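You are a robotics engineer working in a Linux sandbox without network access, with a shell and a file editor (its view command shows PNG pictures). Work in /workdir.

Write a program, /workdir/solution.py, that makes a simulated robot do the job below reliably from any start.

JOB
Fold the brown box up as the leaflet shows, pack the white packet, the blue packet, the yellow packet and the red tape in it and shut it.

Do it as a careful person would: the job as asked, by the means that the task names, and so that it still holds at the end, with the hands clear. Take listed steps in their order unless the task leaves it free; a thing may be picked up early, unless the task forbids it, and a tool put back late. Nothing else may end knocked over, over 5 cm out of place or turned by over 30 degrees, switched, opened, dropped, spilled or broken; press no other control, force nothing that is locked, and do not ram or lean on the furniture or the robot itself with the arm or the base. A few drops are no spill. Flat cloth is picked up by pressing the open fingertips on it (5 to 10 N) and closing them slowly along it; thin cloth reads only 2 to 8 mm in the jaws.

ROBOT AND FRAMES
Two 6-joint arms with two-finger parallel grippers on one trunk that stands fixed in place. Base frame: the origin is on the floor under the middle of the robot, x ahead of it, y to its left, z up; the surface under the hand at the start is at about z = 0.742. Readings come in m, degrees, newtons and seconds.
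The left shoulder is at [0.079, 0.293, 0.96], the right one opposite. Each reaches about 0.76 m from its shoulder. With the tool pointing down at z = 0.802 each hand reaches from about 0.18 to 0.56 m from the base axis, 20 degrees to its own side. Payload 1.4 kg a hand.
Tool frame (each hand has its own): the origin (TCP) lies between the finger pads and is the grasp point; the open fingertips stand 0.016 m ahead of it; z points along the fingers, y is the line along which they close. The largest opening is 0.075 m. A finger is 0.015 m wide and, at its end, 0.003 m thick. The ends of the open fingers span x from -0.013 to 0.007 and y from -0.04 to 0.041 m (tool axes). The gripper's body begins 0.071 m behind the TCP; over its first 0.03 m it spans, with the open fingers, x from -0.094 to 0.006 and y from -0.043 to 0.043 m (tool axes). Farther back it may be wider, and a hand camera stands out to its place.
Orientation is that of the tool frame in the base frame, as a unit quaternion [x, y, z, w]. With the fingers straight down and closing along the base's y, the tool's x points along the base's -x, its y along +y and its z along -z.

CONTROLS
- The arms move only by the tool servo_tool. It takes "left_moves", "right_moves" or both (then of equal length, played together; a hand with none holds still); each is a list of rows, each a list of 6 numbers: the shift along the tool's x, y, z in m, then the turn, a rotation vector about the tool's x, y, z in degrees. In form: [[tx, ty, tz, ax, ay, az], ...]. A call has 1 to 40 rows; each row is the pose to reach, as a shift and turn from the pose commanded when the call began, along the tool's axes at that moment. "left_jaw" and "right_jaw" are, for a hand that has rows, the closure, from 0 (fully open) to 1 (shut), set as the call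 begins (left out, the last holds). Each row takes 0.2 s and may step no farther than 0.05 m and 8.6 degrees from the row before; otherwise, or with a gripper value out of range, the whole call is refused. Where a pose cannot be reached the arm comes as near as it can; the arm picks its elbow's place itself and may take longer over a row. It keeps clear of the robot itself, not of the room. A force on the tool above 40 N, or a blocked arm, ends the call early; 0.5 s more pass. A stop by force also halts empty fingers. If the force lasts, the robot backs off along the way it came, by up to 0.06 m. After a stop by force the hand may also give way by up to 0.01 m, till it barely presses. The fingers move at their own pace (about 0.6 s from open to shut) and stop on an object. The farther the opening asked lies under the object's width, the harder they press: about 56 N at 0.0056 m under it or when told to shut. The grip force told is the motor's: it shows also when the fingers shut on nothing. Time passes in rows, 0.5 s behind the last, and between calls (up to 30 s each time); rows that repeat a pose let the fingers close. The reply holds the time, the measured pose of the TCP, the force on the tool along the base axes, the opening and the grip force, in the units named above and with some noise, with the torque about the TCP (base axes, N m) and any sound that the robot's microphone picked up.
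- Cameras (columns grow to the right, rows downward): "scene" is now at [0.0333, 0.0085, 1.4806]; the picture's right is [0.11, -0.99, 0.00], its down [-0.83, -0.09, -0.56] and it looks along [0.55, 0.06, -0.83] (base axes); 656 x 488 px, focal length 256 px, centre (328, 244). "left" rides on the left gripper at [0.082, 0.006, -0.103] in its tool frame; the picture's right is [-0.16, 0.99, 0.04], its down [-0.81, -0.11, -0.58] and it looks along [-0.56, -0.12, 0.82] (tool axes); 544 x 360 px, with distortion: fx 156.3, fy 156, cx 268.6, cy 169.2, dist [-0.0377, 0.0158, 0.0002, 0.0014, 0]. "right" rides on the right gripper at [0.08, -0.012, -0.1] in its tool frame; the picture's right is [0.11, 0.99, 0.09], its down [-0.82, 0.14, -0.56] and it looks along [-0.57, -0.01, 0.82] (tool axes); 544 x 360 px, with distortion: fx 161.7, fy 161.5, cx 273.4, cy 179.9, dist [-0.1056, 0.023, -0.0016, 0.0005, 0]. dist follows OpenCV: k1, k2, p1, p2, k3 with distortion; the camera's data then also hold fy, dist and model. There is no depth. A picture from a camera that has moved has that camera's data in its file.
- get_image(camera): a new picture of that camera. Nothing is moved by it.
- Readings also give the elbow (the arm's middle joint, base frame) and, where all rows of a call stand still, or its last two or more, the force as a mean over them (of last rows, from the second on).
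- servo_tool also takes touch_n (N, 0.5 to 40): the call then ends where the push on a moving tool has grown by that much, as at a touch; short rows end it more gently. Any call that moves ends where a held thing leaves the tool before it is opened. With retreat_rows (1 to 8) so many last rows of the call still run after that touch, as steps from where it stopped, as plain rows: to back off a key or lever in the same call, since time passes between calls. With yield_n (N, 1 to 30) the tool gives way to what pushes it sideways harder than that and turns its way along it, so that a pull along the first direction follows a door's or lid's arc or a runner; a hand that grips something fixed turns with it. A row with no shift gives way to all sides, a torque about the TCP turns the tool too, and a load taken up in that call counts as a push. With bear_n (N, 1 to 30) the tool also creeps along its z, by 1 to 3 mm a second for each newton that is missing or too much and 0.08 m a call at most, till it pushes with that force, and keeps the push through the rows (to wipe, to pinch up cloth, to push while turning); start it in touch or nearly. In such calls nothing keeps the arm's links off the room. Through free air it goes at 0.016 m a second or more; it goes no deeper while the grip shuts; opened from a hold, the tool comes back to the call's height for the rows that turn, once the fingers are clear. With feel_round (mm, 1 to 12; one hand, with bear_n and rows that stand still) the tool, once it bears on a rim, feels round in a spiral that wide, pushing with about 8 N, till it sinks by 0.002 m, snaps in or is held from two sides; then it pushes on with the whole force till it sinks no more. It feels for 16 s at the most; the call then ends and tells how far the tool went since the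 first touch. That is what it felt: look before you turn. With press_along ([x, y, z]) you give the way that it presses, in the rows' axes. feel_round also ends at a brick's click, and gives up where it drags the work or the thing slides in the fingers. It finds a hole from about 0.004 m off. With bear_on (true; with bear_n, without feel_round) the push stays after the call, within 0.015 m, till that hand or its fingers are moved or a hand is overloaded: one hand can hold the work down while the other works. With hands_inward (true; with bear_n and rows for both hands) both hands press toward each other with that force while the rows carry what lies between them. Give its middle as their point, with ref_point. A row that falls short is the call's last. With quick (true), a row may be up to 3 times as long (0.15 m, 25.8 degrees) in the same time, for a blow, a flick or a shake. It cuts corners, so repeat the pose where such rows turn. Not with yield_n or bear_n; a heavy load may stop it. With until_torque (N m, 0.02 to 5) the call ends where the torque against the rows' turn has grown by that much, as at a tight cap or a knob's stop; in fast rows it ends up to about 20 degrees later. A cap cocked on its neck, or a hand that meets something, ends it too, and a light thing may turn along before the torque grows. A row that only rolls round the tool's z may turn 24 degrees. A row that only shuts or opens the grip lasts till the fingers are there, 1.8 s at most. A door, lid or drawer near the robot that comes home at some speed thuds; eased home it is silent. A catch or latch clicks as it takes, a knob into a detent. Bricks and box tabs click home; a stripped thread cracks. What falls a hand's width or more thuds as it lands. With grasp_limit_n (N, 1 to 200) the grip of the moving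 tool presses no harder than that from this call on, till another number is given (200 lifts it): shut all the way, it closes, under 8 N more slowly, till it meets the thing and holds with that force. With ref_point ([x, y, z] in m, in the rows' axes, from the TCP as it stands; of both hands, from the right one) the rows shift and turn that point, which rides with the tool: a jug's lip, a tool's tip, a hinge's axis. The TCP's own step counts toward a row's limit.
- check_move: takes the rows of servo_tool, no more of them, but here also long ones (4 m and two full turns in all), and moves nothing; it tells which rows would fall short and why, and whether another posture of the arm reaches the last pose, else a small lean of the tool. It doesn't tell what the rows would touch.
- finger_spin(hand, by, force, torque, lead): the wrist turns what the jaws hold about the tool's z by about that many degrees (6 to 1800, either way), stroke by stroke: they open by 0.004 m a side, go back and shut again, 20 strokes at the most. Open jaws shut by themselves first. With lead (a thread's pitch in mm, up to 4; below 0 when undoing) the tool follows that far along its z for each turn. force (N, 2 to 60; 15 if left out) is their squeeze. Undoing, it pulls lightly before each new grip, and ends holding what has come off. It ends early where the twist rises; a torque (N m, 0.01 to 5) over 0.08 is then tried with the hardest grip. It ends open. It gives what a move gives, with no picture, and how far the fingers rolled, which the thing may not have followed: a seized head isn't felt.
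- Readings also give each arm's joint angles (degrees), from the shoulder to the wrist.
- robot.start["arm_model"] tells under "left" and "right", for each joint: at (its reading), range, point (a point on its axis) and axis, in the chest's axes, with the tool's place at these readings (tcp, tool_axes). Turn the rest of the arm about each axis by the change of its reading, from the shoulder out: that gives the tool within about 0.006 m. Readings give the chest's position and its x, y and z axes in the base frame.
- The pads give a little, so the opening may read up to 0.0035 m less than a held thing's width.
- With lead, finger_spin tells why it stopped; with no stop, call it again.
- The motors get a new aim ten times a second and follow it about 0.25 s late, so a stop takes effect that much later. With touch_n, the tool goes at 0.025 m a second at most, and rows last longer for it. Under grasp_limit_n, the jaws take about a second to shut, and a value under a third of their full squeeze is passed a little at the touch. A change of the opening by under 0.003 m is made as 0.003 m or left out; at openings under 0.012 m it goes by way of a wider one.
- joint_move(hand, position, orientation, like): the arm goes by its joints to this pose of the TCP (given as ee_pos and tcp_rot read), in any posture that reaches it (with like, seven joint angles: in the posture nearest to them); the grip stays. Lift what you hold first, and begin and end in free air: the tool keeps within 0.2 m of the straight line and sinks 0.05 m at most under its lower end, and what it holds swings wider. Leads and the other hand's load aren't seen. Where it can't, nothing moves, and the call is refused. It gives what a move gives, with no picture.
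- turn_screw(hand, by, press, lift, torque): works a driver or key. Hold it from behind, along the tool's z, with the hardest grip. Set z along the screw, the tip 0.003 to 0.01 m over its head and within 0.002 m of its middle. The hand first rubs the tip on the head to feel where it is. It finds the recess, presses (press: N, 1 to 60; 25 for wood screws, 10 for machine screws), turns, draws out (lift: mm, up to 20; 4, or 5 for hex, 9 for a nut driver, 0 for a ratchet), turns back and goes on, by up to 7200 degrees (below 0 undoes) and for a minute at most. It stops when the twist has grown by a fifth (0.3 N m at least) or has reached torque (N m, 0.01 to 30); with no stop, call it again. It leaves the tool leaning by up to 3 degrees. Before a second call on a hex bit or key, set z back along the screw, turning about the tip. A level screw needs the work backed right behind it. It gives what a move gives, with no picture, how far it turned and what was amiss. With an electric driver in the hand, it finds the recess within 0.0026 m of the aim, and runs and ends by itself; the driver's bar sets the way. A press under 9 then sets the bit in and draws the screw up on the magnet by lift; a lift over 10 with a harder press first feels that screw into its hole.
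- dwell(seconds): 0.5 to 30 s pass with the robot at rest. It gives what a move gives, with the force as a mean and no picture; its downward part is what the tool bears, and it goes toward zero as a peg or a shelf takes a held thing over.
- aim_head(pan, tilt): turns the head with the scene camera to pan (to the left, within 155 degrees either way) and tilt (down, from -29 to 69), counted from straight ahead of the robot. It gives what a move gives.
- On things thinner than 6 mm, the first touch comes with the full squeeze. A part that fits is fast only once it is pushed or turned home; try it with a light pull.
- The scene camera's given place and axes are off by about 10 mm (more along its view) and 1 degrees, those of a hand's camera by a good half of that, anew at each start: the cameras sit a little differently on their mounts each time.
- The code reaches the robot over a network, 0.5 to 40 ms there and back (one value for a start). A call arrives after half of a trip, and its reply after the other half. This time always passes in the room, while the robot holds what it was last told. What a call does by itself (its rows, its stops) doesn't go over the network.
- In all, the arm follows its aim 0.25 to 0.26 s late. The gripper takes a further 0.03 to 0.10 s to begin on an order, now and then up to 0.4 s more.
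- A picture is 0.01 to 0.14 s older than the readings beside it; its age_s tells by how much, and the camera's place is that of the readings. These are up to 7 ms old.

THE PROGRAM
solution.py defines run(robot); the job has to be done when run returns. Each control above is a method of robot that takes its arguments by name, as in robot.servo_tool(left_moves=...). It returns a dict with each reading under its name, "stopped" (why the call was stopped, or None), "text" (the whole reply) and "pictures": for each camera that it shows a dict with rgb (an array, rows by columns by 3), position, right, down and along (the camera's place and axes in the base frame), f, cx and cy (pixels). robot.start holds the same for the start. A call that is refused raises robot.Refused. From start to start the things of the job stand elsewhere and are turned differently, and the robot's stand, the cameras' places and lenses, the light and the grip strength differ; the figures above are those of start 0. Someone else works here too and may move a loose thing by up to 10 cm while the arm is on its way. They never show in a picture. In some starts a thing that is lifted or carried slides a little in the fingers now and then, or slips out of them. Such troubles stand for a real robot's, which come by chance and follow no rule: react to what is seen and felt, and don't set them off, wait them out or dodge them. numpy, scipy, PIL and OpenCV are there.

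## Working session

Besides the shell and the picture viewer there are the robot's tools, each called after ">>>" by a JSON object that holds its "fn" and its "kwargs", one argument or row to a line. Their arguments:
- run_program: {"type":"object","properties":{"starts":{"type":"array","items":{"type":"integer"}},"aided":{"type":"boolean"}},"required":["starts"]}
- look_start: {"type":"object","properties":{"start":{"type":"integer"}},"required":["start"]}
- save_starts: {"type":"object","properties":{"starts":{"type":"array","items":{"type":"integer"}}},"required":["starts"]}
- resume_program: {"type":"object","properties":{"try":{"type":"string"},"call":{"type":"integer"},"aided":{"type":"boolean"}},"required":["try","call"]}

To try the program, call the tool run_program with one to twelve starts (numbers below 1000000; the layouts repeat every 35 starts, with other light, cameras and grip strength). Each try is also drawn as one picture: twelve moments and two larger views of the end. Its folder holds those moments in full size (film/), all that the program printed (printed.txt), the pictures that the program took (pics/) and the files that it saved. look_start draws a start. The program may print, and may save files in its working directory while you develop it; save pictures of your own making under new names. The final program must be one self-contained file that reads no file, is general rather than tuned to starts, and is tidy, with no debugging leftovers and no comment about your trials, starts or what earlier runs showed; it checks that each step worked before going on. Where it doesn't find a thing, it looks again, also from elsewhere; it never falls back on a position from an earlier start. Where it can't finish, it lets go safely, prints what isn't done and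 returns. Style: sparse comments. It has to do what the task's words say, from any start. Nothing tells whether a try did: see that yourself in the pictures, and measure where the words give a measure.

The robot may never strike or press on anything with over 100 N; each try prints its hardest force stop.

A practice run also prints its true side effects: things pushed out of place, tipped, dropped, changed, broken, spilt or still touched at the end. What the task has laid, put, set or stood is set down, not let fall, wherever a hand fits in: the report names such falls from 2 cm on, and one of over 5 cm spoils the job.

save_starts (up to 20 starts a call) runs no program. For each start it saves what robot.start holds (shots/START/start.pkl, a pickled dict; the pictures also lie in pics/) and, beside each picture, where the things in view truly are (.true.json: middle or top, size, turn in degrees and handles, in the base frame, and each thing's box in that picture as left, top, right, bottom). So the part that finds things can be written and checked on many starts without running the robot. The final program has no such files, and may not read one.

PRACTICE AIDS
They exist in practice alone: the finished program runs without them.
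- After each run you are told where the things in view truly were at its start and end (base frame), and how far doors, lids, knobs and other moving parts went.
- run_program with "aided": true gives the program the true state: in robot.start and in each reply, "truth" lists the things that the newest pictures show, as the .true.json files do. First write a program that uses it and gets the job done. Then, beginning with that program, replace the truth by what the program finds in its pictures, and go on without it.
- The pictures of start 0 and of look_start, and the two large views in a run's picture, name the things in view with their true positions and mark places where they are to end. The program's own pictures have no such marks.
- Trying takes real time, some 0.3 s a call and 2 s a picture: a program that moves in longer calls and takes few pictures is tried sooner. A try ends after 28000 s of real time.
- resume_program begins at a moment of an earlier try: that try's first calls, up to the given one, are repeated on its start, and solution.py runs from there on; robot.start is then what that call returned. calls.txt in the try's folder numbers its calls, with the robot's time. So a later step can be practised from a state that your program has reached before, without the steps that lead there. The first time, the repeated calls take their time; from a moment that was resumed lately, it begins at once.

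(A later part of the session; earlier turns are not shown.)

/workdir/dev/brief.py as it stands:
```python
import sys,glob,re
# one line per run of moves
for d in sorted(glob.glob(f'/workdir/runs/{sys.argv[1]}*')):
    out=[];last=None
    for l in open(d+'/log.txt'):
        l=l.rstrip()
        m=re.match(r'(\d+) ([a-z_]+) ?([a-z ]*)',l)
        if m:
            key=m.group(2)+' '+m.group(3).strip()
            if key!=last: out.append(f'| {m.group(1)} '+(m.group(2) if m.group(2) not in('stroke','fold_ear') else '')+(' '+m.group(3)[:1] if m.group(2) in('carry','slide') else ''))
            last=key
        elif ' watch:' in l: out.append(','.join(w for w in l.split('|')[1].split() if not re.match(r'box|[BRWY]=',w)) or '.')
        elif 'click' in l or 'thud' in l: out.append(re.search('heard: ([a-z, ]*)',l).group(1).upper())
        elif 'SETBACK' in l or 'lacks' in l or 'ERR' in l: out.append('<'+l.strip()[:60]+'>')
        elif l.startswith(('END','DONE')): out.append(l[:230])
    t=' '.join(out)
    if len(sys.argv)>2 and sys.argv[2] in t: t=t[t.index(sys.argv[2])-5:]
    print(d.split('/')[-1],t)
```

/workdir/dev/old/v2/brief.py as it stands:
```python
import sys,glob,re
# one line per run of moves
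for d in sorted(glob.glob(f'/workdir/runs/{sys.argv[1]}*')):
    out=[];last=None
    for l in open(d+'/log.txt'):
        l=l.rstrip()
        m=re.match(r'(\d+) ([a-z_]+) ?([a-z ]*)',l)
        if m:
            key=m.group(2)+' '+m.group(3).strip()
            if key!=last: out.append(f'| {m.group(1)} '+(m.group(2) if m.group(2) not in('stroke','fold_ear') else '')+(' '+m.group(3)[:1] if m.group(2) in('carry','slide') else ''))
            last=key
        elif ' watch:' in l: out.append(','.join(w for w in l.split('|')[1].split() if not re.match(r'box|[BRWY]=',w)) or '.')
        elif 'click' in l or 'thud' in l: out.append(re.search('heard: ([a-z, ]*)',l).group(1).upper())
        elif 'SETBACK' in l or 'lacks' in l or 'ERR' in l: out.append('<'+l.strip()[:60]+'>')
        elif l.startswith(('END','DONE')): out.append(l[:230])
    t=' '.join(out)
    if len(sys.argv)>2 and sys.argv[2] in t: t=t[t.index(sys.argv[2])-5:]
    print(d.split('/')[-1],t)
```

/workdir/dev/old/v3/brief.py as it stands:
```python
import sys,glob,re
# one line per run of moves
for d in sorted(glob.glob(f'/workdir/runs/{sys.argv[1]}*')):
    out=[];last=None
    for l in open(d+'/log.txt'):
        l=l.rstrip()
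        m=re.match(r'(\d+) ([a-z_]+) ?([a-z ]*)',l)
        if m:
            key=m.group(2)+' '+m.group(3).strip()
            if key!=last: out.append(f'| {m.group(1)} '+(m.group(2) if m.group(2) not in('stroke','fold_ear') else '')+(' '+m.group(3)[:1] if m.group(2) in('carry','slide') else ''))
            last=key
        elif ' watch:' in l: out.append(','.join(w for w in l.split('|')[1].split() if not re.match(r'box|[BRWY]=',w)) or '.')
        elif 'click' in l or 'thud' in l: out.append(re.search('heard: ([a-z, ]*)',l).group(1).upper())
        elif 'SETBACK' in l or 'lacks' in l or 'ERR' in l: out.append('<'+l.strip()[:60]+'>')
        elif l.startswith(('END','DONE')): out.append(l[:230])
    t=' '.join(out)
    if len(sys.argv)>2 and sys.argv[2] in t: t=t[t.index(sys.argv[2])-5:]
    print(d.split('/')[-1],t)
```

>>> {"fn": "run_program", "kwargs": {
  "starts": [0,3,8,39,88,94],
  "aided": true
}}

```text
start 0: the program ran to its end; ended at 1389 s after 724 calls; force stops 4, the hardest at 106 N; side effects: none; picture: runs/093_start0/film.png
truly, at the start (base frame, m): brown box middle [0.477, -0.112, 0.743], turned -168.0 degrees; white packet middle [0.636, 0.15, 0.753], turned -162.0 degrees; brown box inside top [0.477, -0.113, 0.745], turned -168.0 degrees; blue packet middle [0.384, 0.172, 0.752], turned 8.0 degrees; yellow packet middle [0.716, 0.172, 0.752], turned 163.0 degrees; red tape middle [0.513, 0.161, 0.751], turned -162.0 degrees; brown box right side middle [0.362, -0.136, 0.743], turned to 0.0 degrees (shut 90.0, open 0.0); brown box right front ear middle [0.337, -0.016, 0.743], turned to -0.0 degrees (shut 90.0, open 0.0); large buffing wheel middle [0.311, 0.322, 0.749], turned -113.0 degrees; brown box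 inner wall middle [0.44, 0.064, 0.743], turned to 0.0 degrees (shut 90.0, open 0.0); brown box right back ear middle [0.387, -0.255, 0.743], turned to 0.0 degrees (shut 90.0, open 0.0); brown box wall top middle [0.446, 0.036, 0.743], turned to -0.0 degrees (shut 90.0, open 0.0); small buffing wheel middle [0.431, 0.339, 0.749], turned -111.0 degrees; brown box front wall middle [0.451, 0.008, 0.743], turned to -0.0 degrees (shut 90.0, open 0.0); knurled nut middle [0.513, 0.301, 0.749], turned 61.0 degrees; medium buffing wheel middle [0.198, 0.311, 0.749], turned -28.0 degrees
truly, at the end (base frame, m): brown box middle [0.41, -0.215, 0.743], turned -177.0 degrees; white packet middle [0.636, 0.15, 0.753], turned -162.0 degrees; brown box inside top [0.411, -0.217, 0.745], turned -177.0 degrees; blue packet middle [0.384, 0.172, 0.752], turned 8.0 degrees; yellow packet middle [0.716, 0.172, 0.752], turned 163.0 degrees; red tape middle [0.513, 0.161, 0.751], turned -162.0 degrees; brown box right side middle [0.318, -0.22, 0.769], turned to 87.4 degrees (shut 90.0, open 0.0); brown box right back ear middle [0.351, -0.312, 0.77], turned to 88.2 degrees (shut 90.0, open 0.0); brown box inner wall middle [0.405, -0.103, 0.807], turned to 67.9 degrees (shut 90.0, open 0.0); brown box right front ear middle [0.343, -0.125, 0.77], turned to 89.3 degrees (shut 90.0, open 0.0); brown box wall top middle [0.404, -0.086, 0.786], turned to 17.8 degrees (shut 90.0, open 0.0); brown box front wall middle [0.405, -0.103, 0.763], turned to 51.2 degrees (shut 90.0, open 0.0); brown box left back ear middle [0.48, -0.306, 0.771], turned to 87.9 degrees (shut 90.0, open 0.0); brown box left side middle [0.504, -0.211, 0.769], turned to 85.0 degrees (shut 90.0, open 0.0); brown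 box left front ear middle [0.47, -0.119, 0.771], turned to 90.0 degrees (shut 90.0, open 0.0); brown box back wall middle [0.416, -0.337, 0.743], turned to -0.0 degrees (shut 90.0, open 0.0)
truly, parts that move: brown box right side turns from 90 (shut) to 0 (open) degrees: 0 at the start, 0 to 148.5 on the way, 87.4 at the end; brown box right front ear turns from 90 (shut) to 0 (open) degrees: -0 at the start, -28.5 to 151.1 on the way, 89.3 at the end; brown box inner wall turns from 90 (shut) to 0 (open) degrees: 0 at the start, 0 to 115.3 on the way, 67.9 at the end; brown box right back ear turns from 90 (shut) to 0 (open) degrees: 0 at the start, -28.9 to 150.4 on the way, 88.2 at the end; brown box wall top turns from 90 (shut) to 0 (open) degrees: -0 at the start, -9.3 to 90.3 on the way, 17.8 at the end; brown box front wall turns from 90 (shut) to 0 (open) degrees: -0 at the start, -0.1 to 90.3 on the way, 51.2 at the end; brown box back wall turns from 90 (shut) to 0 (open) degrees: -0 at the start, -0.7 to 0.4 on the way, -0 at the end; brown box right lid wing turns from 90 (shut) to 0 (open) degrees: 0 at the start, 0 to 0 on the way, 0 at the end

start 3: the program ran to its end; ended at 1420 s after 706 calls; force stops 4, the hardest at 243 N; side effects: none; picture: runs/093_start3/film.png
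truly, at the start (base frame, m): brown box middle [0.469, -0.127, 0.742], turned -176.0 degrees; white packet middle [0.376, 0.218, 0.751], turned -180.0 degrees; brown box inside top [0.469, -0.128, 0.743], turned -176.0 degrees; blue packet middle [0.542, 0.135, 0.751], turned 23.0 degrees; yellow packet middle [0.396, 0.14, 0.75], turned -135.0 degrees; red tape middle [0.661, 0.154, 0.75], turned 43.0 degrees; polishing case middle [0.212, 0.519, 0.777], turned -85.0 degrees; brown box right side middle [0.352, -0.136, 0.742], turned to 0.0 degrees (shut 90.0, open 0.0); brown box right front ear middle [0.343, -0.014, 0.742], turned to -0.0 degrees (shut 90.0, open 0.0); white polish bar middle [0.388, 0.516, 0.752], turned -83.0 degrees; brown polish bar middle [0.403, 0.465, 0.752], turned -88.0 degrees; brown box right back ear middle [0.361, -0.257, 0.742], turned to 0.0 degrees (shut 90.0, open 0.0); oil bottle middle [0.438, 0.39, 0.778], turned -39.0 degrees; green polish bar middle [0.415, 0.577, 0.752], turned -74.0 degrees; large buffing wheel middle [0.244, 0.276, 0.747], turned -90.0 degrees; small buffing wheel middle [0.36, 0.302, 0.747], turned -87.0 degrees
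truly, at the end (base frame, m): brown box middle [0.415, -0.082, 0.742], turned 177.0 degrees; white packet middle [0.376, 0.218, 0.751], turned -180.0 degrees; brown box inside top [0.415, -0.084, 0.743], turned 177.0 degrees; blue packet middle [0.542, 0.135, 0.751], turned 23.0 degrees; yellow packet middle [0.396, 0.14, 0.75], turned -135.0 degrees; red tape middle [0.661, 0.154, 0.75], turned 43.0 degrees; brown box inner wall middle [0.42, 0.023, 0.8], turned to 72.3 degrees (shut 90.0, open 0.0); brown box right side middle [0.323, -0.078, 0.768], turned to 89.1 degrees (shut 90.0, open 0.0); brown box right front ear middle [0.357, 0.014, 0.768], turned to 89.0 degrees (shut 90.0, open 0.0); brown box wall top middle [0.421, 0.046, 0.786], turned to 30.5 degrees (shut 90.0, open 0.0); brown box front wall middle [0.42, 0.03, 0.762], turned to 52.2 degrees (shut 90.0, open 0.0); brown box right back ear middle [0.348, -0.173, 0.768], turned to 89.9 degrees (shut 90.0, open 0.0); brown box left side middle [0.506, -0.086, 0.768], turned to 91.7 degrees (shut 90.0, open 0.0); brown box left back ear middle [0.473, -0.18, 0.767], turned to 87.5 degrees (shut 90.0, open 0.0); brown box back wall middle [0.41, -0.205, 0.742], turned to 0.0 degrees (shut 90.0, open 0.0); brown box lid middle [0.405, -0.321, 0.742], turned to -0.0 degrees (shut 90.0, open 0.0)
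truly, parts that move: brown box right side turns from 90 (shut) to 0 (open) degrees: 0 at the start, 0 to 151.1 on the way, 89.1 at the end; brown box right front ear turns from 90 (shut) to 0 (open) degrees: -0 at the start, -37.9 to 165.3 on the way, 89 at the end; brown box right back ear turns from 90 (shut) to 0 (open) degrees: 0 at the start, -38.4 to 153.3 on the way, 89.9 at the end; brown box front wall turns from 90 (shut) to 0 (open) degrees: -0 at the start, -0.9 to 90.6 on the way, 52.2 at the end; brown box wall top turns from 90 (shut) to 0 (open) degrees: -0 at the start, -0.9 to 95.1 on the way, 30.5 at the end; brown box back wall turns from 90 (shut) to 0 (open) degrees: -0 at the start, -0.7 to 2.1 on the way, 0 at the end; brown box inner wall turns from 90 (shut) to 0 (open) degrees: 0 at the start, 0 to 122.6 on the way, 72.3 at the end; brown box right lid wing turns from 90 (shut) to 0 (open) degrees: 0 at the start, 0 to 0.1 on the way, 0.1 at the end

start 8: the program ran to its end; ended at 949 s after 454 calls; force stops 0; side effects: none; picture: runs/093_start8/film.png
truly, at the start (base frame, m): brown box middle [0.487, -0.079, 0.742], turned 177.0 degrees; white packet middle [0.372, 0.233, 0.751], turned -66.0 degrees; brown box inside top [0.487, -0.081, 0.743], turned 177.0 degrees; blue packet middle [0.368, 0.155, 0.751], turned -19.0 degrees; yellow packet middle [0.555, 0.274, 0.75], turned 45.0 degrees; red tape middle [0.577, 0.193, 0.75], turned -51.0 degrees; brown box right side middle [0.37, -0.072, 0.742], turned to 0.0 degrees (shut 90.0, open 0.0); brown box right front ear middle [0.378, 0.05, 0.742], turned to -0.0 degrees (shut 90.0, open 0.0); brown box right back ear middle [0.364, -0.194, 0.742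], turned to 0.0 degrees (shut 90.0, open 0.0); polishing case middle [0.305, 0.602, 0.777], turned -90.0 degrees; medium buffing wheel middle [0.211, 0.359, 0.747], turned -81.0 degrees; brown box front wall middle [0.495, 0.043, 0.742], turned to -0.0 degrees (shut 90.0, open 0.0); large buffing wheel middle [0.311, 0.354, 0.747], turned -104.0 degrees; brown box wall top middle [0.496, 0.072, 0.742], turned to -0.0 degrees (shut 90.0, open 0.0); brown box back wall middle [0.48, -0.201, 0.742], turned to -0.0 degrees (shut 90.0, open 0.0); brown box inner wall middle [0.498, 0.1, 0.742], turned to 0.0 degrees (shut 90.0, open 0.0)
truly, at the end (base frame, m): brown box middle [0.272, 0.475, 0.79], turned -142.0 degrees; brown box inside top [0.273, 0.474, 0.792], turned -142.0 degrees; blue packet middle [0.368, 0.155, 0.751], turned -18.0 degrees; red tape middle [0.577, 0.193, 0.75], turned -51.0 degrees; brown box right side middle [0.191, 0.415, 0.784], turned to 75.7 degrees (shut 90.0, open 0.0); brown box left back ear middle [0.369, 0.436, 0.845], turned to 90.6 degrees (shut 90.0, open 0.0); brown box left side middle [0.336, 0.527, 0.844], turned to 81.6 degrees (shut 90.0, open 0.0); brown box right back ear middle [0.272, 0.332, 0.801], turned to 39.5 degrees (shut 90.0, open 0.0); brown box right front ear middle [0.154, 0.507, 0.793], turned to 85.8 degrees (shut 90.0, open 0.0); brown box back wall middle [0.345, 0.377, 0.798], turned to -1.7 degrees (shut 90.0, open 0.0); brown box left front ear middle [0.258, 0.584, 0.832], turned to 90.4 degrees (shut 90.0, open 0.0); medium buffing wheel middle [0.211, 0.359, 0.747], turned -81.0 degrees; brown box inner wall middle [0.173, 0.584, 0.825], turned to 43.8 degrees (shut 90.0, open 0.0); brown box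 front wall middle [0.198, 0.571, 0.79], turned to 18.4 degrees (shut 90.0, open 0.0); brown box wall top middle [0.179, 0.59, 0.798], turned to 39.0 degrees (shut 90.0, open 0.0); polishing case middle [0.305, 0.602, 0.777], turned -90.0 degrees
truly, parts that move: brown box right side turns from 90 (shut) to 0 (open) degrees: 0 at the start, 0 to 156 on the way, 75.7 at the end; brown box right front ear turns from 90 (shut) to 0 (open) degrees: -0 at the start, -54.1 to 146.6 on the way, 85.8 at the end; brown box right back ear turns from 90 (shut) to 0 (open) degrees: 0 at the start, -54.4 to 152.3 on the way, 39.5 at the end; brown box front wall turns from 90 (shut) to 0 (open) degrees: -0 at the start, -0.9 to 88.2 on the way, 18.4 at the end; brown box wall top turns from 90 (shut) to 0 (open) degrees: -0 at the start, -0.1 to 91.6 on the way, 39 at the end; brown box back wall turns from 90 (shut) to 0 (open) degrees: -0 at the start, -1.7 to 5.6 on the way, -1.7 at the end; brown box inner wall turns from 90 (shut) to 0 (open) degrees: 0 at the start, -2.2 to 77.3 on the way, 43.8 at the end; brown box right lid wing turns from 90 (shut) to 0 (open) degrees: 0 at the start, 0 to 0 on the way, 0 at the end

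start 39: the program ran to its end; ended at 984 s after 462 calls; force stops 0; side effects: polish kit leaflet was pushed out of place; kit box front is still touched; kit box inner is still touched; picture: runs/093_start39/film.png
truly, at the start (base frame, m): brown box middle [0.393, -0.143, 0.75], turned 168.0 degrees; white packet middle [0.421, 0.098, 0.76], turned -165.0 degrees; brown box inside top [0.392, -0.144, 0.752], turned 168.0 degrees; blue packet middle [0.313, 0.122, 0.759], turned 141.0 degrees; yellow packet middle [0.442, 0.166, 0.759], turned -8.0 degrees; red tape middle [0.593, 0.143, 0.758], turned 104.0 degrees; brown box right side middle [0.278, -0.118, 0.75], turned to 0.0 degrees (shut 90.0, open 0.0); brown box right front ear middle [0.304, 0.002, 0.75], turned to -0.0 degrees (shut 90.0, open 0.0); large buffing wheel middle [0.254, 0.286, 0.756], turned -91.0 degrees; small buffing wheel middle [0.328, 0.301, 0.756], turned -99.0 degrees; knurled nut middle [0.405, 0.284, 0.756], turned 139.0 degrees; brown box right back ear middle [0.253, -0.237, 0.75], turned to 0.0 degrees (shut 90.0, open 0.0); brown box front wall middle [0.418, -0.023, 0.75], turned to -0.0 degrees (shut 90.0, open 0.0); brown box inner wall middle [0.43, 0.033, 0.75], turned to 0.0 degrees (shut 90.0, open 0.0); oil bottle middle [0.404, 0.349, 0.787], turned -82.0 degrees; medium buffing wheel middle [0.152, 0.288, 0.756], turned -84.0 degrees
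truly, at the end (base frame, m): brown box middle [0.28, 0.441, 0.928], turned -120.0 degrees; white packet middle [0.421, 0.098, 0.76], turned -165.0 degrees; brown box inside top [0.282, 0.44, 0.928], turned -120.0 degrees; blue packet middle [0.313, 0.122, 0.759], turned 141.0 degrees; yellow packet middle [0.442, 0.166, 0.759], turned -8.0 degrees; red tape middle [0.545, 0.2, 0.758], turned 158.0 degrees; brown box wall top middle [0.211, 0.528, 1.017], turned to 41.9 degrees (shut 90.0, open 0.0); brown box front wall middle [0.213, 0.514, 0.993], turned to 35.6 degrees (shut 90.0, open 0.0); brown box inner wall middle [0.224, 0.534, 1.042], turned to -0.6 degrees (shut 90.0, open 0.0); brown box right front ear middle [0.206, 0.445, 1.028], turned to 84.9 degrees (shut 90.0, open 0.0); brown box left front ear middle [0.266, 0.551, 0.965], turned to 89.3 degrees (shut 90.0, open 0.0); brown box right side middle [0.25, 0.364, 0.988], turned to 71.6 degrees (shut 90.0, open 0.0); brown box left side middle [0.338, 0.517, 0.908], turned to 84.5 degrees (shut 90.0, open 0.0); brown box right back ear middle [0.331, 0.325, 0.939], turned to 78.7 degrees (shut 90.0, open 0.0); brown box left back ear middle [0.389, 0.436, 0.878], turned to 83.7 degrees (shut 90.0, open 0.0); polishing case middle [0.243, 0.525, 0.786], turned -91.0 degrees
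truly, parts that move: brown box right side turns from 90 (shut) to 0 (open) degrees: 0 at the start, 0 to 150.1 on the way, 71.6 at the end; brown box right front ear turns from 90 (shut) to 0 (open) degrees: -0 at the start, -34.2 to 152.2 on the way, 84.9 at the end; brown box right back ear turns from 90 (shut) to 0 (open) degrees: 0 at the start, -34.6 to 157.2 on the way, 78.7 at the end; brown box front wall turns from 90 (shut) to 0 (open) degrees: -0 at the start, -0.7 to 88.8 on the way, 35.6 at the end; brown box inner wall turns from 90 (shut) to 0 (open) degrees: 0 at the start, -4.6 to 33.1 on the way, -0.6 at the end; brown box wall top turns from 90 (shut) to 0 (open) degrees: -0 at the start, -2.3 to 98.8 on the way, 41.9 at the end; brown box back wall turns from 90 (shut) to 0 (open) degrees: -0 at the start, -0.7 to 5 on the way, 5 at the end; brown box right lid wing turns from 90 (shut) to 0 (open) degrees: 0 at the start, 0 to 0.1 on the way, 0.1 at the end

start 88: the program ran to its end; ended at 305 s after 164 calls; force stops 0; side effects: none; picture: runs/093_start88/film.png
truly, at the start (base frame, m): brown box middle [0.468, -0.077, 0.744], turned 167.0 degrees; white packet middle [0.606, 0.258, 0.754], turned -155.0 degrees; brown box inside top [0.467, -0.079, 0.746], turned 167.0 degrees; blue packet middle [0.535, 0.242, 0.753], turned -81.0 degrees; yellow packet middle [0.387, 0.157, 0.753], turned -120.0 degrees; red tape middle [0.392, 0.252, 0.752], turned 152.0 degrees; brown box right side middle [0.353, -0.052, 0.744], turned to 0.0 degrees (shut 90.0, open 0.0); brown box right front ear middle [0.38, 0.067, 0.744], turned to -0.0 degrees (shut 90.0, open 0.0); brown box right back ear middle [0.327, -0.171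, 0.744], turned to 0.0 degrees (shut 90.0, open 0.0); large buffing wheel middle [0.296, 0.362, 0.75], turned -66.0 degrees; medium buffing wheel middle [0.197, 0.373, 0.75], turned -64.0 degrees; small buffing wheel middle [0.406, 0.37, 0.75], turned -92.0 degrees; brown box front wall middle [0.494, 0.042, 0.744], turned to -0.0 degrees (shut 90.0, open 0.0); brown box wall top middle [0.5, 0.07, 0.744], turned to -0.0 degrees (shut 90.0, open 0.0); brown box back wall middle [0.441, -0.197, 0.744], turned to -0.0 degrees (shut 90.0, open 0.0); brown box inner wall middle [0.507, 0.098, 0.744], turned to -0.0 degrees (shut 90.0, open 0.0)
truly, at the end (base frame, m): brown box middle [0.416, -0.046, 0.751], turned 157.0 degrees; white packet middle [0.606, 0.258, 0.754], turned -155.0 degrees; brown box inside top [0.416, -0.048, 0.753], turned 157.0 degrees; blue packet middle [0.535, 0.242, 0.753], turned -81.0 degrees; yellow packet middle [0.386, 0.158, 0.753], turned -119.0 degrees; red tape middle [0.392, 0.252, 0.752], turned 152.0 degrees; brown box right side middle [0.331, -0.012, 0.779], turned to 87.6 degrees (shut 90.0, open 0.0); brown box right front ear middle [0.371, 0.103, 0.784], turned to -14.5 degrees (shut 90.0, open 0.0); brown box front wall middle [0.463, 0.066, 0.756], turned to -0.1 degrees (shut 90.0, open 0.0); brown box right back ear middle [0.278, -0.121, 0.774], turned to -14.7 degrees (shut 90.0, open 0.0); brown box wall top middle [0.474, 0.093, 0.757], turned to -0.0 degrees (shut 90.0, open 0.0); brown box back wall middle [0.369, -0.159, 0.747], turned to 1.4 degrees (shut 90.0, open 0.0); brown box left side middle [0.521, -0.091, 0.761], turned to 29.0 degrees (shut 90.0, open 0.0); brown box inner wall middle [0.485, 0.119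, 0.758], turned to -0.0 degrees (shut 90.0, open 0.0); brown box left front ear middle [0.568, 0.022, 0.766], turned to 0.0 degrees (shut 90.0, open 0.0); brown box left back ear middle [0.474, -0.203, 0.756], turned to 0.7 degrees (shut 90.0, open 0.0)
truly, parts that move: brown box right side turns from 90 (shut) to 0 (open) degrees: 0 at the start, 0 to 150 on the way, 87.6 at the end; brown box right front ear turns from 90 (shut) to 0 (open) degrees: -0 at the start, -33.6 to -0 on the way, -14.5 at the end; brown box right back ear turns from 90 (shut) to 0 (open) degrees: 0 at the start, -34 to 0 on the way, -14.7 at the end; brown box front wall turns from 90 (shut) to 0 (open) degrees: -0 at the start, -0.1 to 0.1 on the way, -0.1 at the end; brown box wall top turns from 90 (shut) to 0 (open) degrees: -0 at the start, -0 to -0 on the way, -0 at the end; brown box back wall turns from 90 (shut) to 0 (open) degrees: -0 at the start, -0 to 3.8 on the way, 1.4 at the end; brown box inner wall turns from 90 (shut) to 0 (open) degrees: -0 at the start, -0 to -0 on the way, -0 at the end; brown box right lid wing turns from 90 (shut) to 0 (open) degrees: 0 at the start, 0 to 0 on the way, 0 at the end

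start 94: the program ran to its end; ended at 1149 s after 592 calls; force stops 5, the hardest at 80 N; side effects: kit box roll is still touched; kit box inner is still touched; picture: runs/093_start94/film.png
truly, at the start (base frame, m): brown box middle [0.419, -0.126, 0.746], turned 179.0 degrees; white packet middle [0.44, 0.168, 0.756], turned 125.0 degrees; brown box inside top [0.419, -0.128, 0.748], turned 179.0 degrees; blue packet middle [0.275, 0.188, 0.755], turned 6.0 degrees; yellow packet middle [0.469, 0.25, 0.755], turned 62.0 degrees; red tape middle [0.628, 0.15, 0.754], turned -126.0 degrees; knurled nut middle [0.343, 0.303, 0.752], turned 78.0 degrees; small buffing wheel middle [0.287, 0.347, 0.752], turned -100.0 degrees; brown box right front ear middle [0.304, -0.001, 0.746], turned to -0.0 degrees (shut 90.0, open 0.0); large buffing wheel middle [0.212, 0.338, 0.752], turned -70.0 degrees; brown box right side middle [0.302, -0.124, 0.746], turned to 0.0 degrees (shut 90.0, open 0.0); oil bottle middle [0.414, 0.395, 0.783], turned -102.0 degrees; brown box front wall middle [0.421, -0.004, 0.746], turned to -0.0 degrees (shut 90.0, open 0.0); brown box wall top middle [0.422, 0.025, 0.746], turned to -0.0 degrees (shut 90.0, open 0.0); brown box inner wall middle [0.423, 0.053, 0.746], turned to 0.0 degrees (shut 90.0, open 0.0); brown polish bar middle [0.376, 0.464, 0.757], turned -75.0 degrees
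truly, at the end (base frame, m): brown box middle [0.243, 0.44, 0.939], turned -127.0 degrees; white packet middle [0.44, 0.168, 0.756], turned 125.0 degrees; brown box inside top [0.245, 0.439, 0.94], turned -127.0 degrees; blue packet middle [0.275, 0.188, 0.755], turned 6.0 degrees; yellow packet middle [0.469, 0.25, 0.755], turned 62.0 degrees; red tape middle [0.633, 0.154, 0.754], turned -128.0 degrees; brown box inner wall middle [0.209, 0.535, 1.024], turned to 92.1 degrees (shut 90.0, open 0.0); brown box front wall middle [0.189, 0.529, 0.998], turned to 32.6 degrees (shut 90.0, open 0.0); brown box right front ear middle [0.181, 0.463, 1.036], turned to 98.9 degrees (shut 90.0, open 0.0); brown box left front ear middle [0.249, 0.556, 0.963], turned to 93.0 degrees (shut 90.0, open 0.0); brown box right side middle [0.211, 0.378, 1.011], turned to 77.5 degrees (shut 90.0, open 0.0); brown box left side middle [0.309, 0.507, 0.905], turned to 78.0 degrees (shut 90.0, open 0.0); brown box right back ear middle [0.28, 0.327, 0.961], turned to 87.8 degrees (shut 90.0, open 0.0); brown box left back ear middle [0.35, 0.419, 0.886], turned to 85.4 degrees (shut 90.0, open 0.0); brown box back wall middle [0.31, 0.35, 0.891], turned to 2.4 degrees (shut 90.0, open 0.0); polishing case middle [0.17, 0.578, 0.782], turned -86.0 degrees
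truly, parts that move: brown box right front ear turns from 90 (shut) to 0 (open) degrees: -0 at the start, -33.2 to 167.3 on the way, 98.9 at the end; brown box right side turns from 90 (shut) to 0 (open) degrees: 0 at the start, 0 to 149.8 on the way, 77.5 at the end; brown box front wall turns from 90 (shut) to 0 (open) degrees: -0 at the start, -0.5 to 72 on the way, 32.6 at the end; brown box wall top turns from 90 (shut) to 0 (open) degrees: -0 at the start, -2.1 to 89.9 on the way, 21.6 at the end; brown box inner wall turns from 90 (shut) to 0 (open) degrees: 0 at the start, 0 to 99.9 on the way, 92.1 at the end; brown box right back ear turns from 90 (shut) to 0 (open) degrees: 0 at the start, -33.6 to 149.8 on the way, 87.8 at the end; brown box right lid wing turns from 90 (shut) to 0 (open) degrees: 0 at the start, 0 to 0.1 on the way, 0.1 at the end; brown box lid flap turns from 90 (shut) to 0 (open) degrees: 0 at the start, 0 to 0 on the way, 0 at the end
```

```bash
cd /workdir && python3 dev/brief.py 093
```

```text
093_start0 | 39  Rs=18 Rs=29 Rs=29 Rs=32 Rs=60 | 123 lay_over Rs=87 | 137 drag . | 147  . Ls=25 <SETBACK the right hand was stopped> Ls=33,Rs=86 Ls=62 | 214 lay_over Ls=85 | 228  LFe=90 | 243  RFe=89 | 259  LBe=88 | 277  RBe=89 | 290  RFe=89,Rs=83,in=9,top=0 RFe=89,in=19,top=1 | 320 raise_front fw=39,in=20,top=1 | 336 crease_top fw=10,in=9,top=50 | 350 roll_front fw=20,top=32 fw=49,in=34,top=18 fw=51,in=34,top=14 fw=51,in=40,top=17 LFe=87,Rs=87,fw=44,in=45,top=12 <SETBACK the inner wall jams> LFe=90,Ls=85,RFe=89,Rs=88,fw=51,in=53,top=18 <SETBACK the inner wall jams> LFe=90,Ls=85,RFe=89,Rs=87,fw=51,in=57,top=18 <SETBACK the inner wall jams> LFe=90,Ls=85,Rs=87,fw=51,in=66,top=14 <SETBACK the inner wall jams> LFe=90,Ls=85,Rs=87,fw=51,in=66,top=14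 <SETBACK the inner wall jams> LFe=90,Ls=85,Rs=87,fw=51,in=68,top=11 <SETBACK the inner wall jams> LFe=90,Ls=85,Rs=87,fw=51,in=68,top=16 <SETBACK the inner wall jams> LFe=90,Ls=85,Rs=87,fw=51,in=68,top=18 END 724 Failed("the front wall doesn't lock") {'reach': 1, 'plate': 1} [('guarded', 1803), ('work', 1681), ('front', 1657)]
093_start3 | 37  . Rs=26 Rs=38 Rs=64 | 99 lay_over Rs=89 | 110 drag . | 118  . Ls=29 <SETBACK the right hand was stopped> Ls=34 Ls=65 | 172 lay_over Ls=82 Ls=91 | 197  LFe=89 | 214  RFe=91 | 228  LBe=88 | 243  RBe=91 | 261  LFe=86,Ls=85 in=12,top=0 | 294 raise_front fw=38,in=14,top=1 | 316 crease_top RFe=90,fw=10,in=7,top=52 | 332 roll_front fw=19,in=10,top=53 fw=19,in=38,top=53 <SETBACK the inner wall jams> RFe=98,Rs=89,fw=32,in=58,top=34 <SETBACK the inner wall jams> LFe=90,fw=38,in=61,top=27 <travel lacks -0.1 0 right> <travel lacks -0.5 0 left> <SETBACK the inner wall jams> LFe=90,fw=40,in=61,top=26 | 482 drag . | 492 roll_front RFe=89,Rs=89,fw=52,in=69,top=30 RFe=89,Rs=89,fw=52,in=71,top=30 RFe=89,Rs=89,fw=52,in=72,top=30 RFe=89,Rs=89,fw=52,in=72,top=30 RFe=89,Rs=89,fw=52,in=72,top=30 RFe=89,Rs=89,fw=52,in=72,top=30 RFe=89,Rs=89,fw=52,in=72,top=30 END 706 Failed("the front wall doesn't lock") {'things': 1} [('guarded', 1803), ('work', 1681), ('front', 1657)]
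093_start39 | 38  Rs=18 Rs=31 Rs=58 | 85 lay_over Rs=88 | 98  . Ls=27 Ls=38 Ls=67 | 168 lay_over Ls=90 | 184  LFe=90,fw=0 | 200 drag Ls=90,RFe=-14 | 211  RFe=2,Rs=88,in=1 RFe=90 | 242  LBe=84 | 259  RBe=93,Rs=81 | 277  RFe=90 LFe=86,RFe=90,top=0 | 311 raise_front fw=38,in=16,top=1 | 328 crease_top fw=10,in=7,top=51 | 342 roll_front fw=48,top=30 | 372 crease_top fw=12,top=49 | 388 roll_front fw=48,in=4,top=24 | 419 crease_top fw=12,top=55 | 432 roll_front Ls=84,RBe=79,fw=36,in=-1,top=42 END 462 SystemError('box moved') {} [('front', 1651), ('do', 1611), ('act', 1597), ('roll_front', 1256), ('watch', 1793)]
093_start8 | 38  . Rs=26 Rs=30 Rs=61 | 102 lay_over Rs=91 | 117 drag Rs=90 | 127  . Ls=29 Ls=39 Ls=65 | 200 lay_over Ls=88 | 215  LFe=91,fw=0 | 232  RFe=86 | 248  LBe=92 | 265  RBe=90 | 282  RFe=86,Rs=86,in=9,top=0 RFe=86,Rs=89 RFe=86,in=14,top=0 | 336 raise_front RFe=86,fw=38,in=16,top=1 | 356 crease_top fw=10,in=8,top=50 | 372 roll_front RFe=86,fw=46,top=29 | 406 crease_top fw=12,top=52 | 422 roll_front LFe=90,Ls=82,RBe=40,RFe=86,Rs=76,bw=-2,fw=18,in=44 END 454 SystemError('box moved') {'plate': 2, 'reach': 1} [('front', 1651), ('do', 1611), ('act', 1597), ('roll_front', 1256), ('watch', 1793)]
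093_start88 | 37  . Rs=28 Rs=55 | 87 lay_over Rs=88 | 101  Ls=20 Ls=33 Ls=63 | 148 lay_over . END 164 SystemError('box moved') {'plate': 1} [('crease', 1638), ('do', 1611), ('act', 1597), ('lay_over', 1113), ('watch', 1793)]
093_start94 | 36  Rs=20 Rs=33 Rs=62 | 85 lay_over Rs=88 | 96  <SETBACK the right hand was stopped> Ls=8 <SETBACK the right hand was stopped> Ls=12 Ls=27 <SETBACK the right hand was stopped> Ls=34,Rs=87 Ls=65 | 175 lay_over Ls=89 | 188  LFe=91 | 206 drag Ls=89 | 214  RFe=91 | 229  LBe=86 | 242  RBe=88 | 258  RFe=91,Rs=82,in=10,top=0 RFe=91,Rs=85,in=19,top=0 | 287 raise_front fw=39,in=21,top=1 | 306 crease_top fw=10,in=9,top=50 | 318 roll_front Rs=88,fw=24,in=32,top=43 <SETBACK the inner wall jams> LFe=91,RFe=91,Rs=88,fw=25,in=52,top=30 <SETBACK the inner wall jams> LFe=91,Ls=89,RFe=91,Rs=88,fw=28,in=56,top=28 <SETBACK the inner wall jams> LFe=94,Ls=89,RFe=95,Rs=88,fw=29,in=58,top=25 <SETBACK the inner wall jams> LFe=98,Ls=89,RFe=98,Rs=88,fw=30,in=58 RFe=87,Rs=86,fw=31,in=58,top=25 RFe=86,Rs=85,fw=33,in=58,top=25 <SETBACK the inner wall jams> LFe=98,Ls=89,RFe=98,Rs=88,fw=33,in=58,top=25 LBe=85,LFe=93,Ls=78,RFe=99,Rs=78,bw=2,fw=33,in=92 END 592 SystemError('box moved') {} [('front', 1651), ('do', 1611), ('act', 1597), ('roll_front', 1256), ('watch', 1793)]
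```

```bash
cd /workdir && for s in 0 39 3; do awk '/roll_front/{n++} n==1' runs/093_start$s/log.txt | cut -c1-150 | head -14; done; grep -h "passed its limit" runs/093*/log.txt | cut -c1-110; tail -7 runs/093_start88/log.txt | cut -c1-160
```

```text
350 roll_front l(-25,0,0,-46)0.5 r(30,0,35)0.8
  357 lift -36,76,19,25: l 26,-88,51 e1,-14,-15 F3,-5,-1 o75.0 | fw=50
  364 roll -3,15,39,8: l 27,-115,11 e2,-32,-35 F-0,-2,1 o42.8 | fw=30 in=70 top=46
  365 roll 1,7,43,13: l 28,-118,10 e3,-35,-22 F1,-4,5 o42.5 | box422,-110/177 LFe=106 RFe=101 Rs=86 fw=37 top=56
  366 roll 1,5,43,10: l 28,-118,8 e3,-35,1 F0,-6,9 o42.4 | box421,-110/177 LFe=105 RFe=100 fw=36
  368 squeezed 2,5,44,9: l 27,-119,7 e2,-25,1 F-1,-3,3 o42.2 | LFe=99 RFe=95 fw=34
  369 eased 2,5,44,9: l 27,-119,7 e2,-26,1 F0,-2,10 o42.4 | LFe=98 RFe=94 in=68 top=57
  370 eased 2,5,44,9: l 27,-119,7 e2,-26,1 F-0,-4,10 o42.4 | LFe=90 RFe=89 in=39
  371 eased 2,5,44,9: l 27,-119,7 e2,-26,1 F-0,-3,10 o42.4 |
  372 open 8,12,39,14: l 27,-119,13 e2,-26,7 F1,-6,3 o30.4 | fw=43 top=46
  # 373 servo_tool stopped in row 2 (left hand): the held thing left the tool; the commanded pose is now the measured one []
  382 watch: | box419,-137/177 fw=20 top=32
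342 roll_front l(0,0,-12,-46)0.5 r(15,0,35)0.9
  350 lift -36,73,19,22: l 3,-88,48 e3,-13,-19 F3,-5,-1 o75.0 | fw=48
  # 355 servo_tool stopped in row 1 (left hand): the held thing left the tool; the commanded pose is now the measured one []
  358 roll 7,10,44,3: l 23,-111,7 e23,-28,-41 F0,-1,0 o37.6 | box387,-185/176 RFe=89 fw=20 in=10
  359 roll 7,10,45,14: l 23,-110,12 e23,-27,-21 F2,-3,7 o37.8 | box387,-186/176 fw=34 top=53
  360 roll 7,8,44,12: l 24,-109,10 e24,-26,1 F1,-5,9 o37.8 | top=55
  362 squeezed 3,33,5,33: l 19,-87,33 e19,6,26 F2,-0,8 o2.1 | box388,-186/176 LFe=89 fw=88 in=-1 top=3
  363 eased 2,34,5,34: l 19,-87,34 e19,6,26 F3,-1,17 o2.5 | fw=87 top=5
  364 eased 2,34,5,33: l 19,-87,33 e19,6,26 F2,-2,15 o2.7 |
  365 eased 2,31,5,31: l 18,-87,31 e18,6,24 F2,-2,16 o2.9 | in=-2 top=6
  366 open -1,23,30,23: l 17,-98,23 e17,-5,16 F3,-3,3 o30.2 | fw=58 in=4 top=33
  372 watch: | box388,-194/176 fw=48 top=30
372 crease_top l(-26,0,0,5)1.0
  379 around 15,42,42,29: l 26,-125,35 e-1,0,0 F-1,0,1 o30.0 |
332 roll_front l(0,0,-12,-46)0.5 r(15,-45,20)0.7
  341 lift -33,73,23,23: l 1,-92,48 e1,-16,-19 F1,-2,-0 o75.0 | fw=49
  # 346 servo_tool stopped in row 1 (left hand): the held thing left the tool; the commanded pose is now the measured one []
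  # 348 servo_tool stopped in row 1 (left hand): the held thing left the tool; the commanded pose is now the measured one []
  350 roll 15,9,52,2: l 26,-107,6 e26,-24,-42 F-0,-1,0 o37.7 | box432,-186/-179 fw=18 top=45
  351 roll 15,7,53,11: l 25,-108,9 e25,-24,-25 F3,-3,5 o37.6 | fw=13 in=12 top=67
  352 roll 16,4,53,8: l 25,-108,6 e25,-25,-2 F0,-3,8 o37.6 | fw=10 top=70
  354 squeezed 49,7,51,7: l 23,-121,7 e23,-27,-0 F-1,-1,3 o2.4 | box432,-189/-179 fw=6 in=4 top=86
  355 eased 49,2,51,2: l 23,-121,2 e23,-27,-5 F-1,-3,9 o2.7 | fw=0 in=8 top=89
  356 eased 49,2,51,2: l 23,-121,2 e23,-27,-5 F2,-6,9 o2.7 | top=88
  357 eased 49,2,52,2: l 23,-121,2 e23,-28,-5 F1,-4,8 o3.1 | in=9 top=87
  358 open 22,8,53,10: l 10,-108,9 e10,-15,1 F2,-3,0 o30.3 | fw=13 in=12 top=66
  364 watch: | box433,-200/-179 fw=19 in=10 top=53
  # 187 servo_tool stopped in row 2 (right hand): the force on the tool passed its limit at 40 N (the readings
  # 565 servo_tool stopped in row 2 (left hand): the force on the tool passed its limit at 87 N (the readings 
  # 595 servo_tool stopped in row 2 (left hand): the force on the tool passed its limit at 106 N (the readings
  # 626 servo_tool stopped in row 2 (left hand): the force on the tool passed its limit at 97 N (the readings 
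  # 151 servo_tool stopped in row 1 (right hand): the force on the tool passed its limit at 40 N (the readings
  # 419 servo_tool stopped in row 3 (left hand): the force on the tool passed its limit at 78 N (the readings 
  # 450 servo_tool stopped in row 2 (left hand): the force on the tool passed its limit at 243 N (the readings
  # 478 servo_tool stopped in row 2 (left hand): the force on the tool passed its limit at 105 N (the readings
  # 104 servo_tool stopped in row 12 (right hand): the force on the tool passed its limit at 40 N (the reading
  # 117 servo_tool stopped in row 12 (right hand): the force on the tool passed its limit at 40 N (the reading
  # 146 servo_tool stopped in row 1 (right hand): the force on the tool passed its limit at 40 N (the readings
  # 373 servo_tool stopped in row 2 (left hand): the force on the tool passed its limit at 71 N (the readings 
  # 558 servo_tool stopped in row 2 (left hand): the force on the tool passed its limit at 80 N (the readings 
  148 watch: | box469,-78/168 Ls=63
148 lay_over left side 150 r(50,180,22,28)1.0
  154 pinch 24,48,25,48: r -114,49,48 e-2,-1,4 F1,0,0 o0.7 | box467,-78/168 Ls=61
  156 held 32,4,32,4: r -39,72,4 e13,22,-20 F-2,-0,19 | box406,-51/154/T13 LBe=1 Ls=13 Lw=1 Y=386,158,753/-120 bw=4 lid=1
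  157 back 65,47,66,47: r -87,51,47 e0,1,0 F6,2,-0 o0.7 | box416,-46/157/T3 Ls=29 Lw=2 Y=386,158,753/-119 bw=1
  164 watch: |
END 164 SystemError('box moved') {'plate': 1} [('crease', 1638), ('do', 1611), ('act', 1597), ('lay_over', 1113), ('watch', 1793)]
```

```bash
cd /workdir && grep -B3 -A2 -E "limit at (243|105|78) N" runs/093_start3/log.txt | cut -c1-150; grep -B3 -A1 -E "limit at 106 N" runs/093_start0/log.txt | cut -c1-150;  grep -B2 -A1 -E "limit at 40 N" runs/093_start94/log.txt | cut -c1-150; grep -E "^ *(448|449|450|451)\b" runs/093_start3/calls.txt | cut -c1-600
```

```text
  417 more -29,29,20,30: l 5,-92,30 e5,-9,20 F0,-2,20 o49.1 | in=97
  418 more -29,28,20,29: l 7,-92,28 e7,-9,18 F1,-3,27 o49.1 | RFe=165 fw=64 top=22
  SETBACK the inner wall jams
  # 419 servo_tool stopped in row 3 (left hand): the force on the tool passed its limit at 78 N (the readings are from after the stop); the []
  428 watch: | box431,-222/-177 RFe=98 Rs=89 fw=32 in=58 top=34
428 roll_front l(-25,0,-24,-46)0.6 r(15,-45,20)0.8
--
  448 more -34,27,17,27: l 31,-88,27 e6,-5,17 F4,-6,20 o51.2 | fw=69 top=17
  449 more -34,26,17,26: l 32,-88,26 e7,-5,16 F1,-4,27 o51.2 |
  SETBACK the inner wall jams
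  # 450 servo_tool stopped in row 2 (left hand): the force on the tool passed its limit at 243 N (the readings are from after the stop); th []
  454 watch: | box430,-235/-175 LFe=90 fw=38 in=61 top=27
454 roll_front l(-45,0,-24,-46)0.2 r(15,0,20)1.0
--
  476 more -37,28,15,28: l 50,-86,28 e5,-3,18 F3,-4,18 o52.0 | LFe=138 fw=72
  477 more -37,27,15,28: l 51,-86,27 e6,-3,17 F2,-4,27 o52.0 | top=14
  SETBACK the inner wall jams
  # 478 servo_tool stopped in row 2 (left hand): the force on the tool passed its limit at 105 N (the readings are from after the stop); th []
  482 watch: | box428,-248/-173 LFe=90 fw=40 in=61 top=26
  no way no hand gets at the front wall {'reach': 29, 'things20': 3}
  593 more -40,35,9,33: l 26,-80,34 e1,3,25 F0,-3,21 o48.8 | fw=80
  594 more -39,32,10,30: l 27,-82,31 e2,1,23 F2,-3,28 o48.7 | LFe=124
  SETBACK the inner wall jams
  # 595 servo_tool stopped in row 2 (left hand): the force on the tool passed its limit at 106 N (the readings are from after the stop); th []
  604 watch: | box417,-179/179 LFe=90 Ls=85 Rs=87 fw=51 in=66 top=14
  96 watch: | Rs=88
96 stroke left side 150 r(0,0,0,30)1.0
  # 104 servo_tool stopped in row 12 (right hand): the force on the tool passed its limit at 40 N (the readings are from after the stop); t []
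  SETBACK the right hand was stopped
  112 watch: | box416,-126/179 Ls=8
112 stroke left side 150 r(0,0,0,30)1.0
  # 117 servo_tool stopped in row 12 (right hand): the force on the tool passed its limit at 40 N (the readings are from after the stop); t []
  SETBACK the right hand was stopped
--
  137 watch: | box413,-126/179 Ls=27
137 stroke left side 150 r(0,0,0,30)1.0
  # 146 servo_tool stopped in row 1 (right hand): the force on the tool passed its limit at 40 N (the readings are from after the stop); th []
  SETBACK the right hand was stopped
448 929.1 s servo_tool
449 930.6 s servo_tool
450 931.5 s servo_tool
451 932.8 s servo_tool
```

```bash
cd /workdir && for s in 0 8 3 39 88 94; do awk '/^[0-9]+ lay_over/{p=1;print;next} /^[0-9]+ /{p=0} p' runs/093_start$s/log.txt | grep -E "^[0-9]|pinch|held|watch" | sed -e 's/: [lr] [-0-9,]* / /' -e 's/box[-0-9,/]*//' -e 's/[LR][BF]e=[-0-9]*//g' -e 's/F[-0-9,]* //' -e 's/^ *[0-9]* //'| cut -c1-90 | paste - - - - | tr -s ' \t' ' '; done
```

```text
lay_over right side 150 r(0,180,0,22)0.9 pinch 18,39,23,39 e-1,0,-1 o5.2 | Rs=62 held -42,24,-37,26 e1,1,2 o5.6 | Rs=148 watch: | Rs=87
lay_over left side 150 r(50,0,0,28)1.0 pinch 4,42,7,42 e10,-2,4 o2.4 | Ls=85 held -39,22,-35,25 e-7,2,1 o5.0 | Ls=144 watch: | Ls=85
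lay_over right side 150 r(-50,180,-22,28)1.0 pinch 18,45,21,45 e-1,-2,2 o3.2 | Rs=65 held -48,23,-44,24 e-5,-0,-1 o3.5 | Rs=156 watch: | Rs=91
lay_over left side 150 r(50,0,22,28)1.0 pinch 16,46,19,46 e2,-1,-1 o3.2 | Ls=70 held -47,22,-44,24 e6,-2,-2 o3.8 | Ls=150 watch: | Ls=88
lay_over right side 150 r(0,180,-12,28)1.0 pinch 6,47,8,47 e-8,-2,4 o2.6 | Rs=80 held -45,24,-41,26 e-1,-1,1 o4.1 | Rs=151 watch: | Rs=89
lay_over left side 150 r(0,0,0,28)1.0 pinch 15,38,20,38 e5,1,-2 o5.3 | Ls=71 held -35,24,-30,27 e-7,-2,3 o5.4 | Ls=139 watch: | Ls=82
lay_over left side 150 r(0,180,0,28)1.0 pinch 4,48,7,48 e1,-1,2 o2.2 | Ls=85 held -44,19,-40,21 e5,-1,-3 o4.3 | Ls=156 watch: | Ls=91
lay_over right side 150 r(0,0,0,28)1.0 pinch 14,42,18,42 e-7,1,3 o3.6 | Rs=68 held -43,23,-39,25 e-3,1,2 o4.6 | Rs=150 watch: | Rs=88
lay_over left side 150 r(0,180,0,28)1.0 pinch 6,47,8,47 e6,2,5 o2.1 | Ls=84 held -44,19,-41,21 e-0,3,-2 o3.8 | Ls=154 watch: | Ls=90
lay_over right side 150 r(-25,0,-12,28)1.0 pinch 21,41,25,41 e-3,-2,3 o4.1 | Rs=63 held -42,24,-39,26 e-2,-1,2 o4.1 | Rs=150 watch: | Rs=88
lay_over left side 150 r(50,180,22,28)1.0 pinch 24,48,25,48 e-2,-1,4 o0.7 | Ls=61 held 32,4,32,4 e13,22,-20 | T13 Ls=13 Lw=1 Y=386,158,753/-120 bw=4 lid=1 watch: |
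END 164 SystemError(' moved') {'plate': 1} [('crease', 1638), ('do', 1611), ('act', 1597), 
lay_over right side 150 r(0,0,0,28)1.0 pinch 17,40,21,40 e-1,0,-0 o4.6 | Rs=64 held -42,24,-38,26 e-2,0,2 o4.4 | Rs=150 watch: | Rs=88
lay_over left side 150 r(0,180,0,28)1.0 pinch 7,45,10,45 e5,2,3 o2.5 | Ls=82 held -42,21,-39,23 e-3,1,-0 o4.2 | Ls=152 watch: | Ls=89
```

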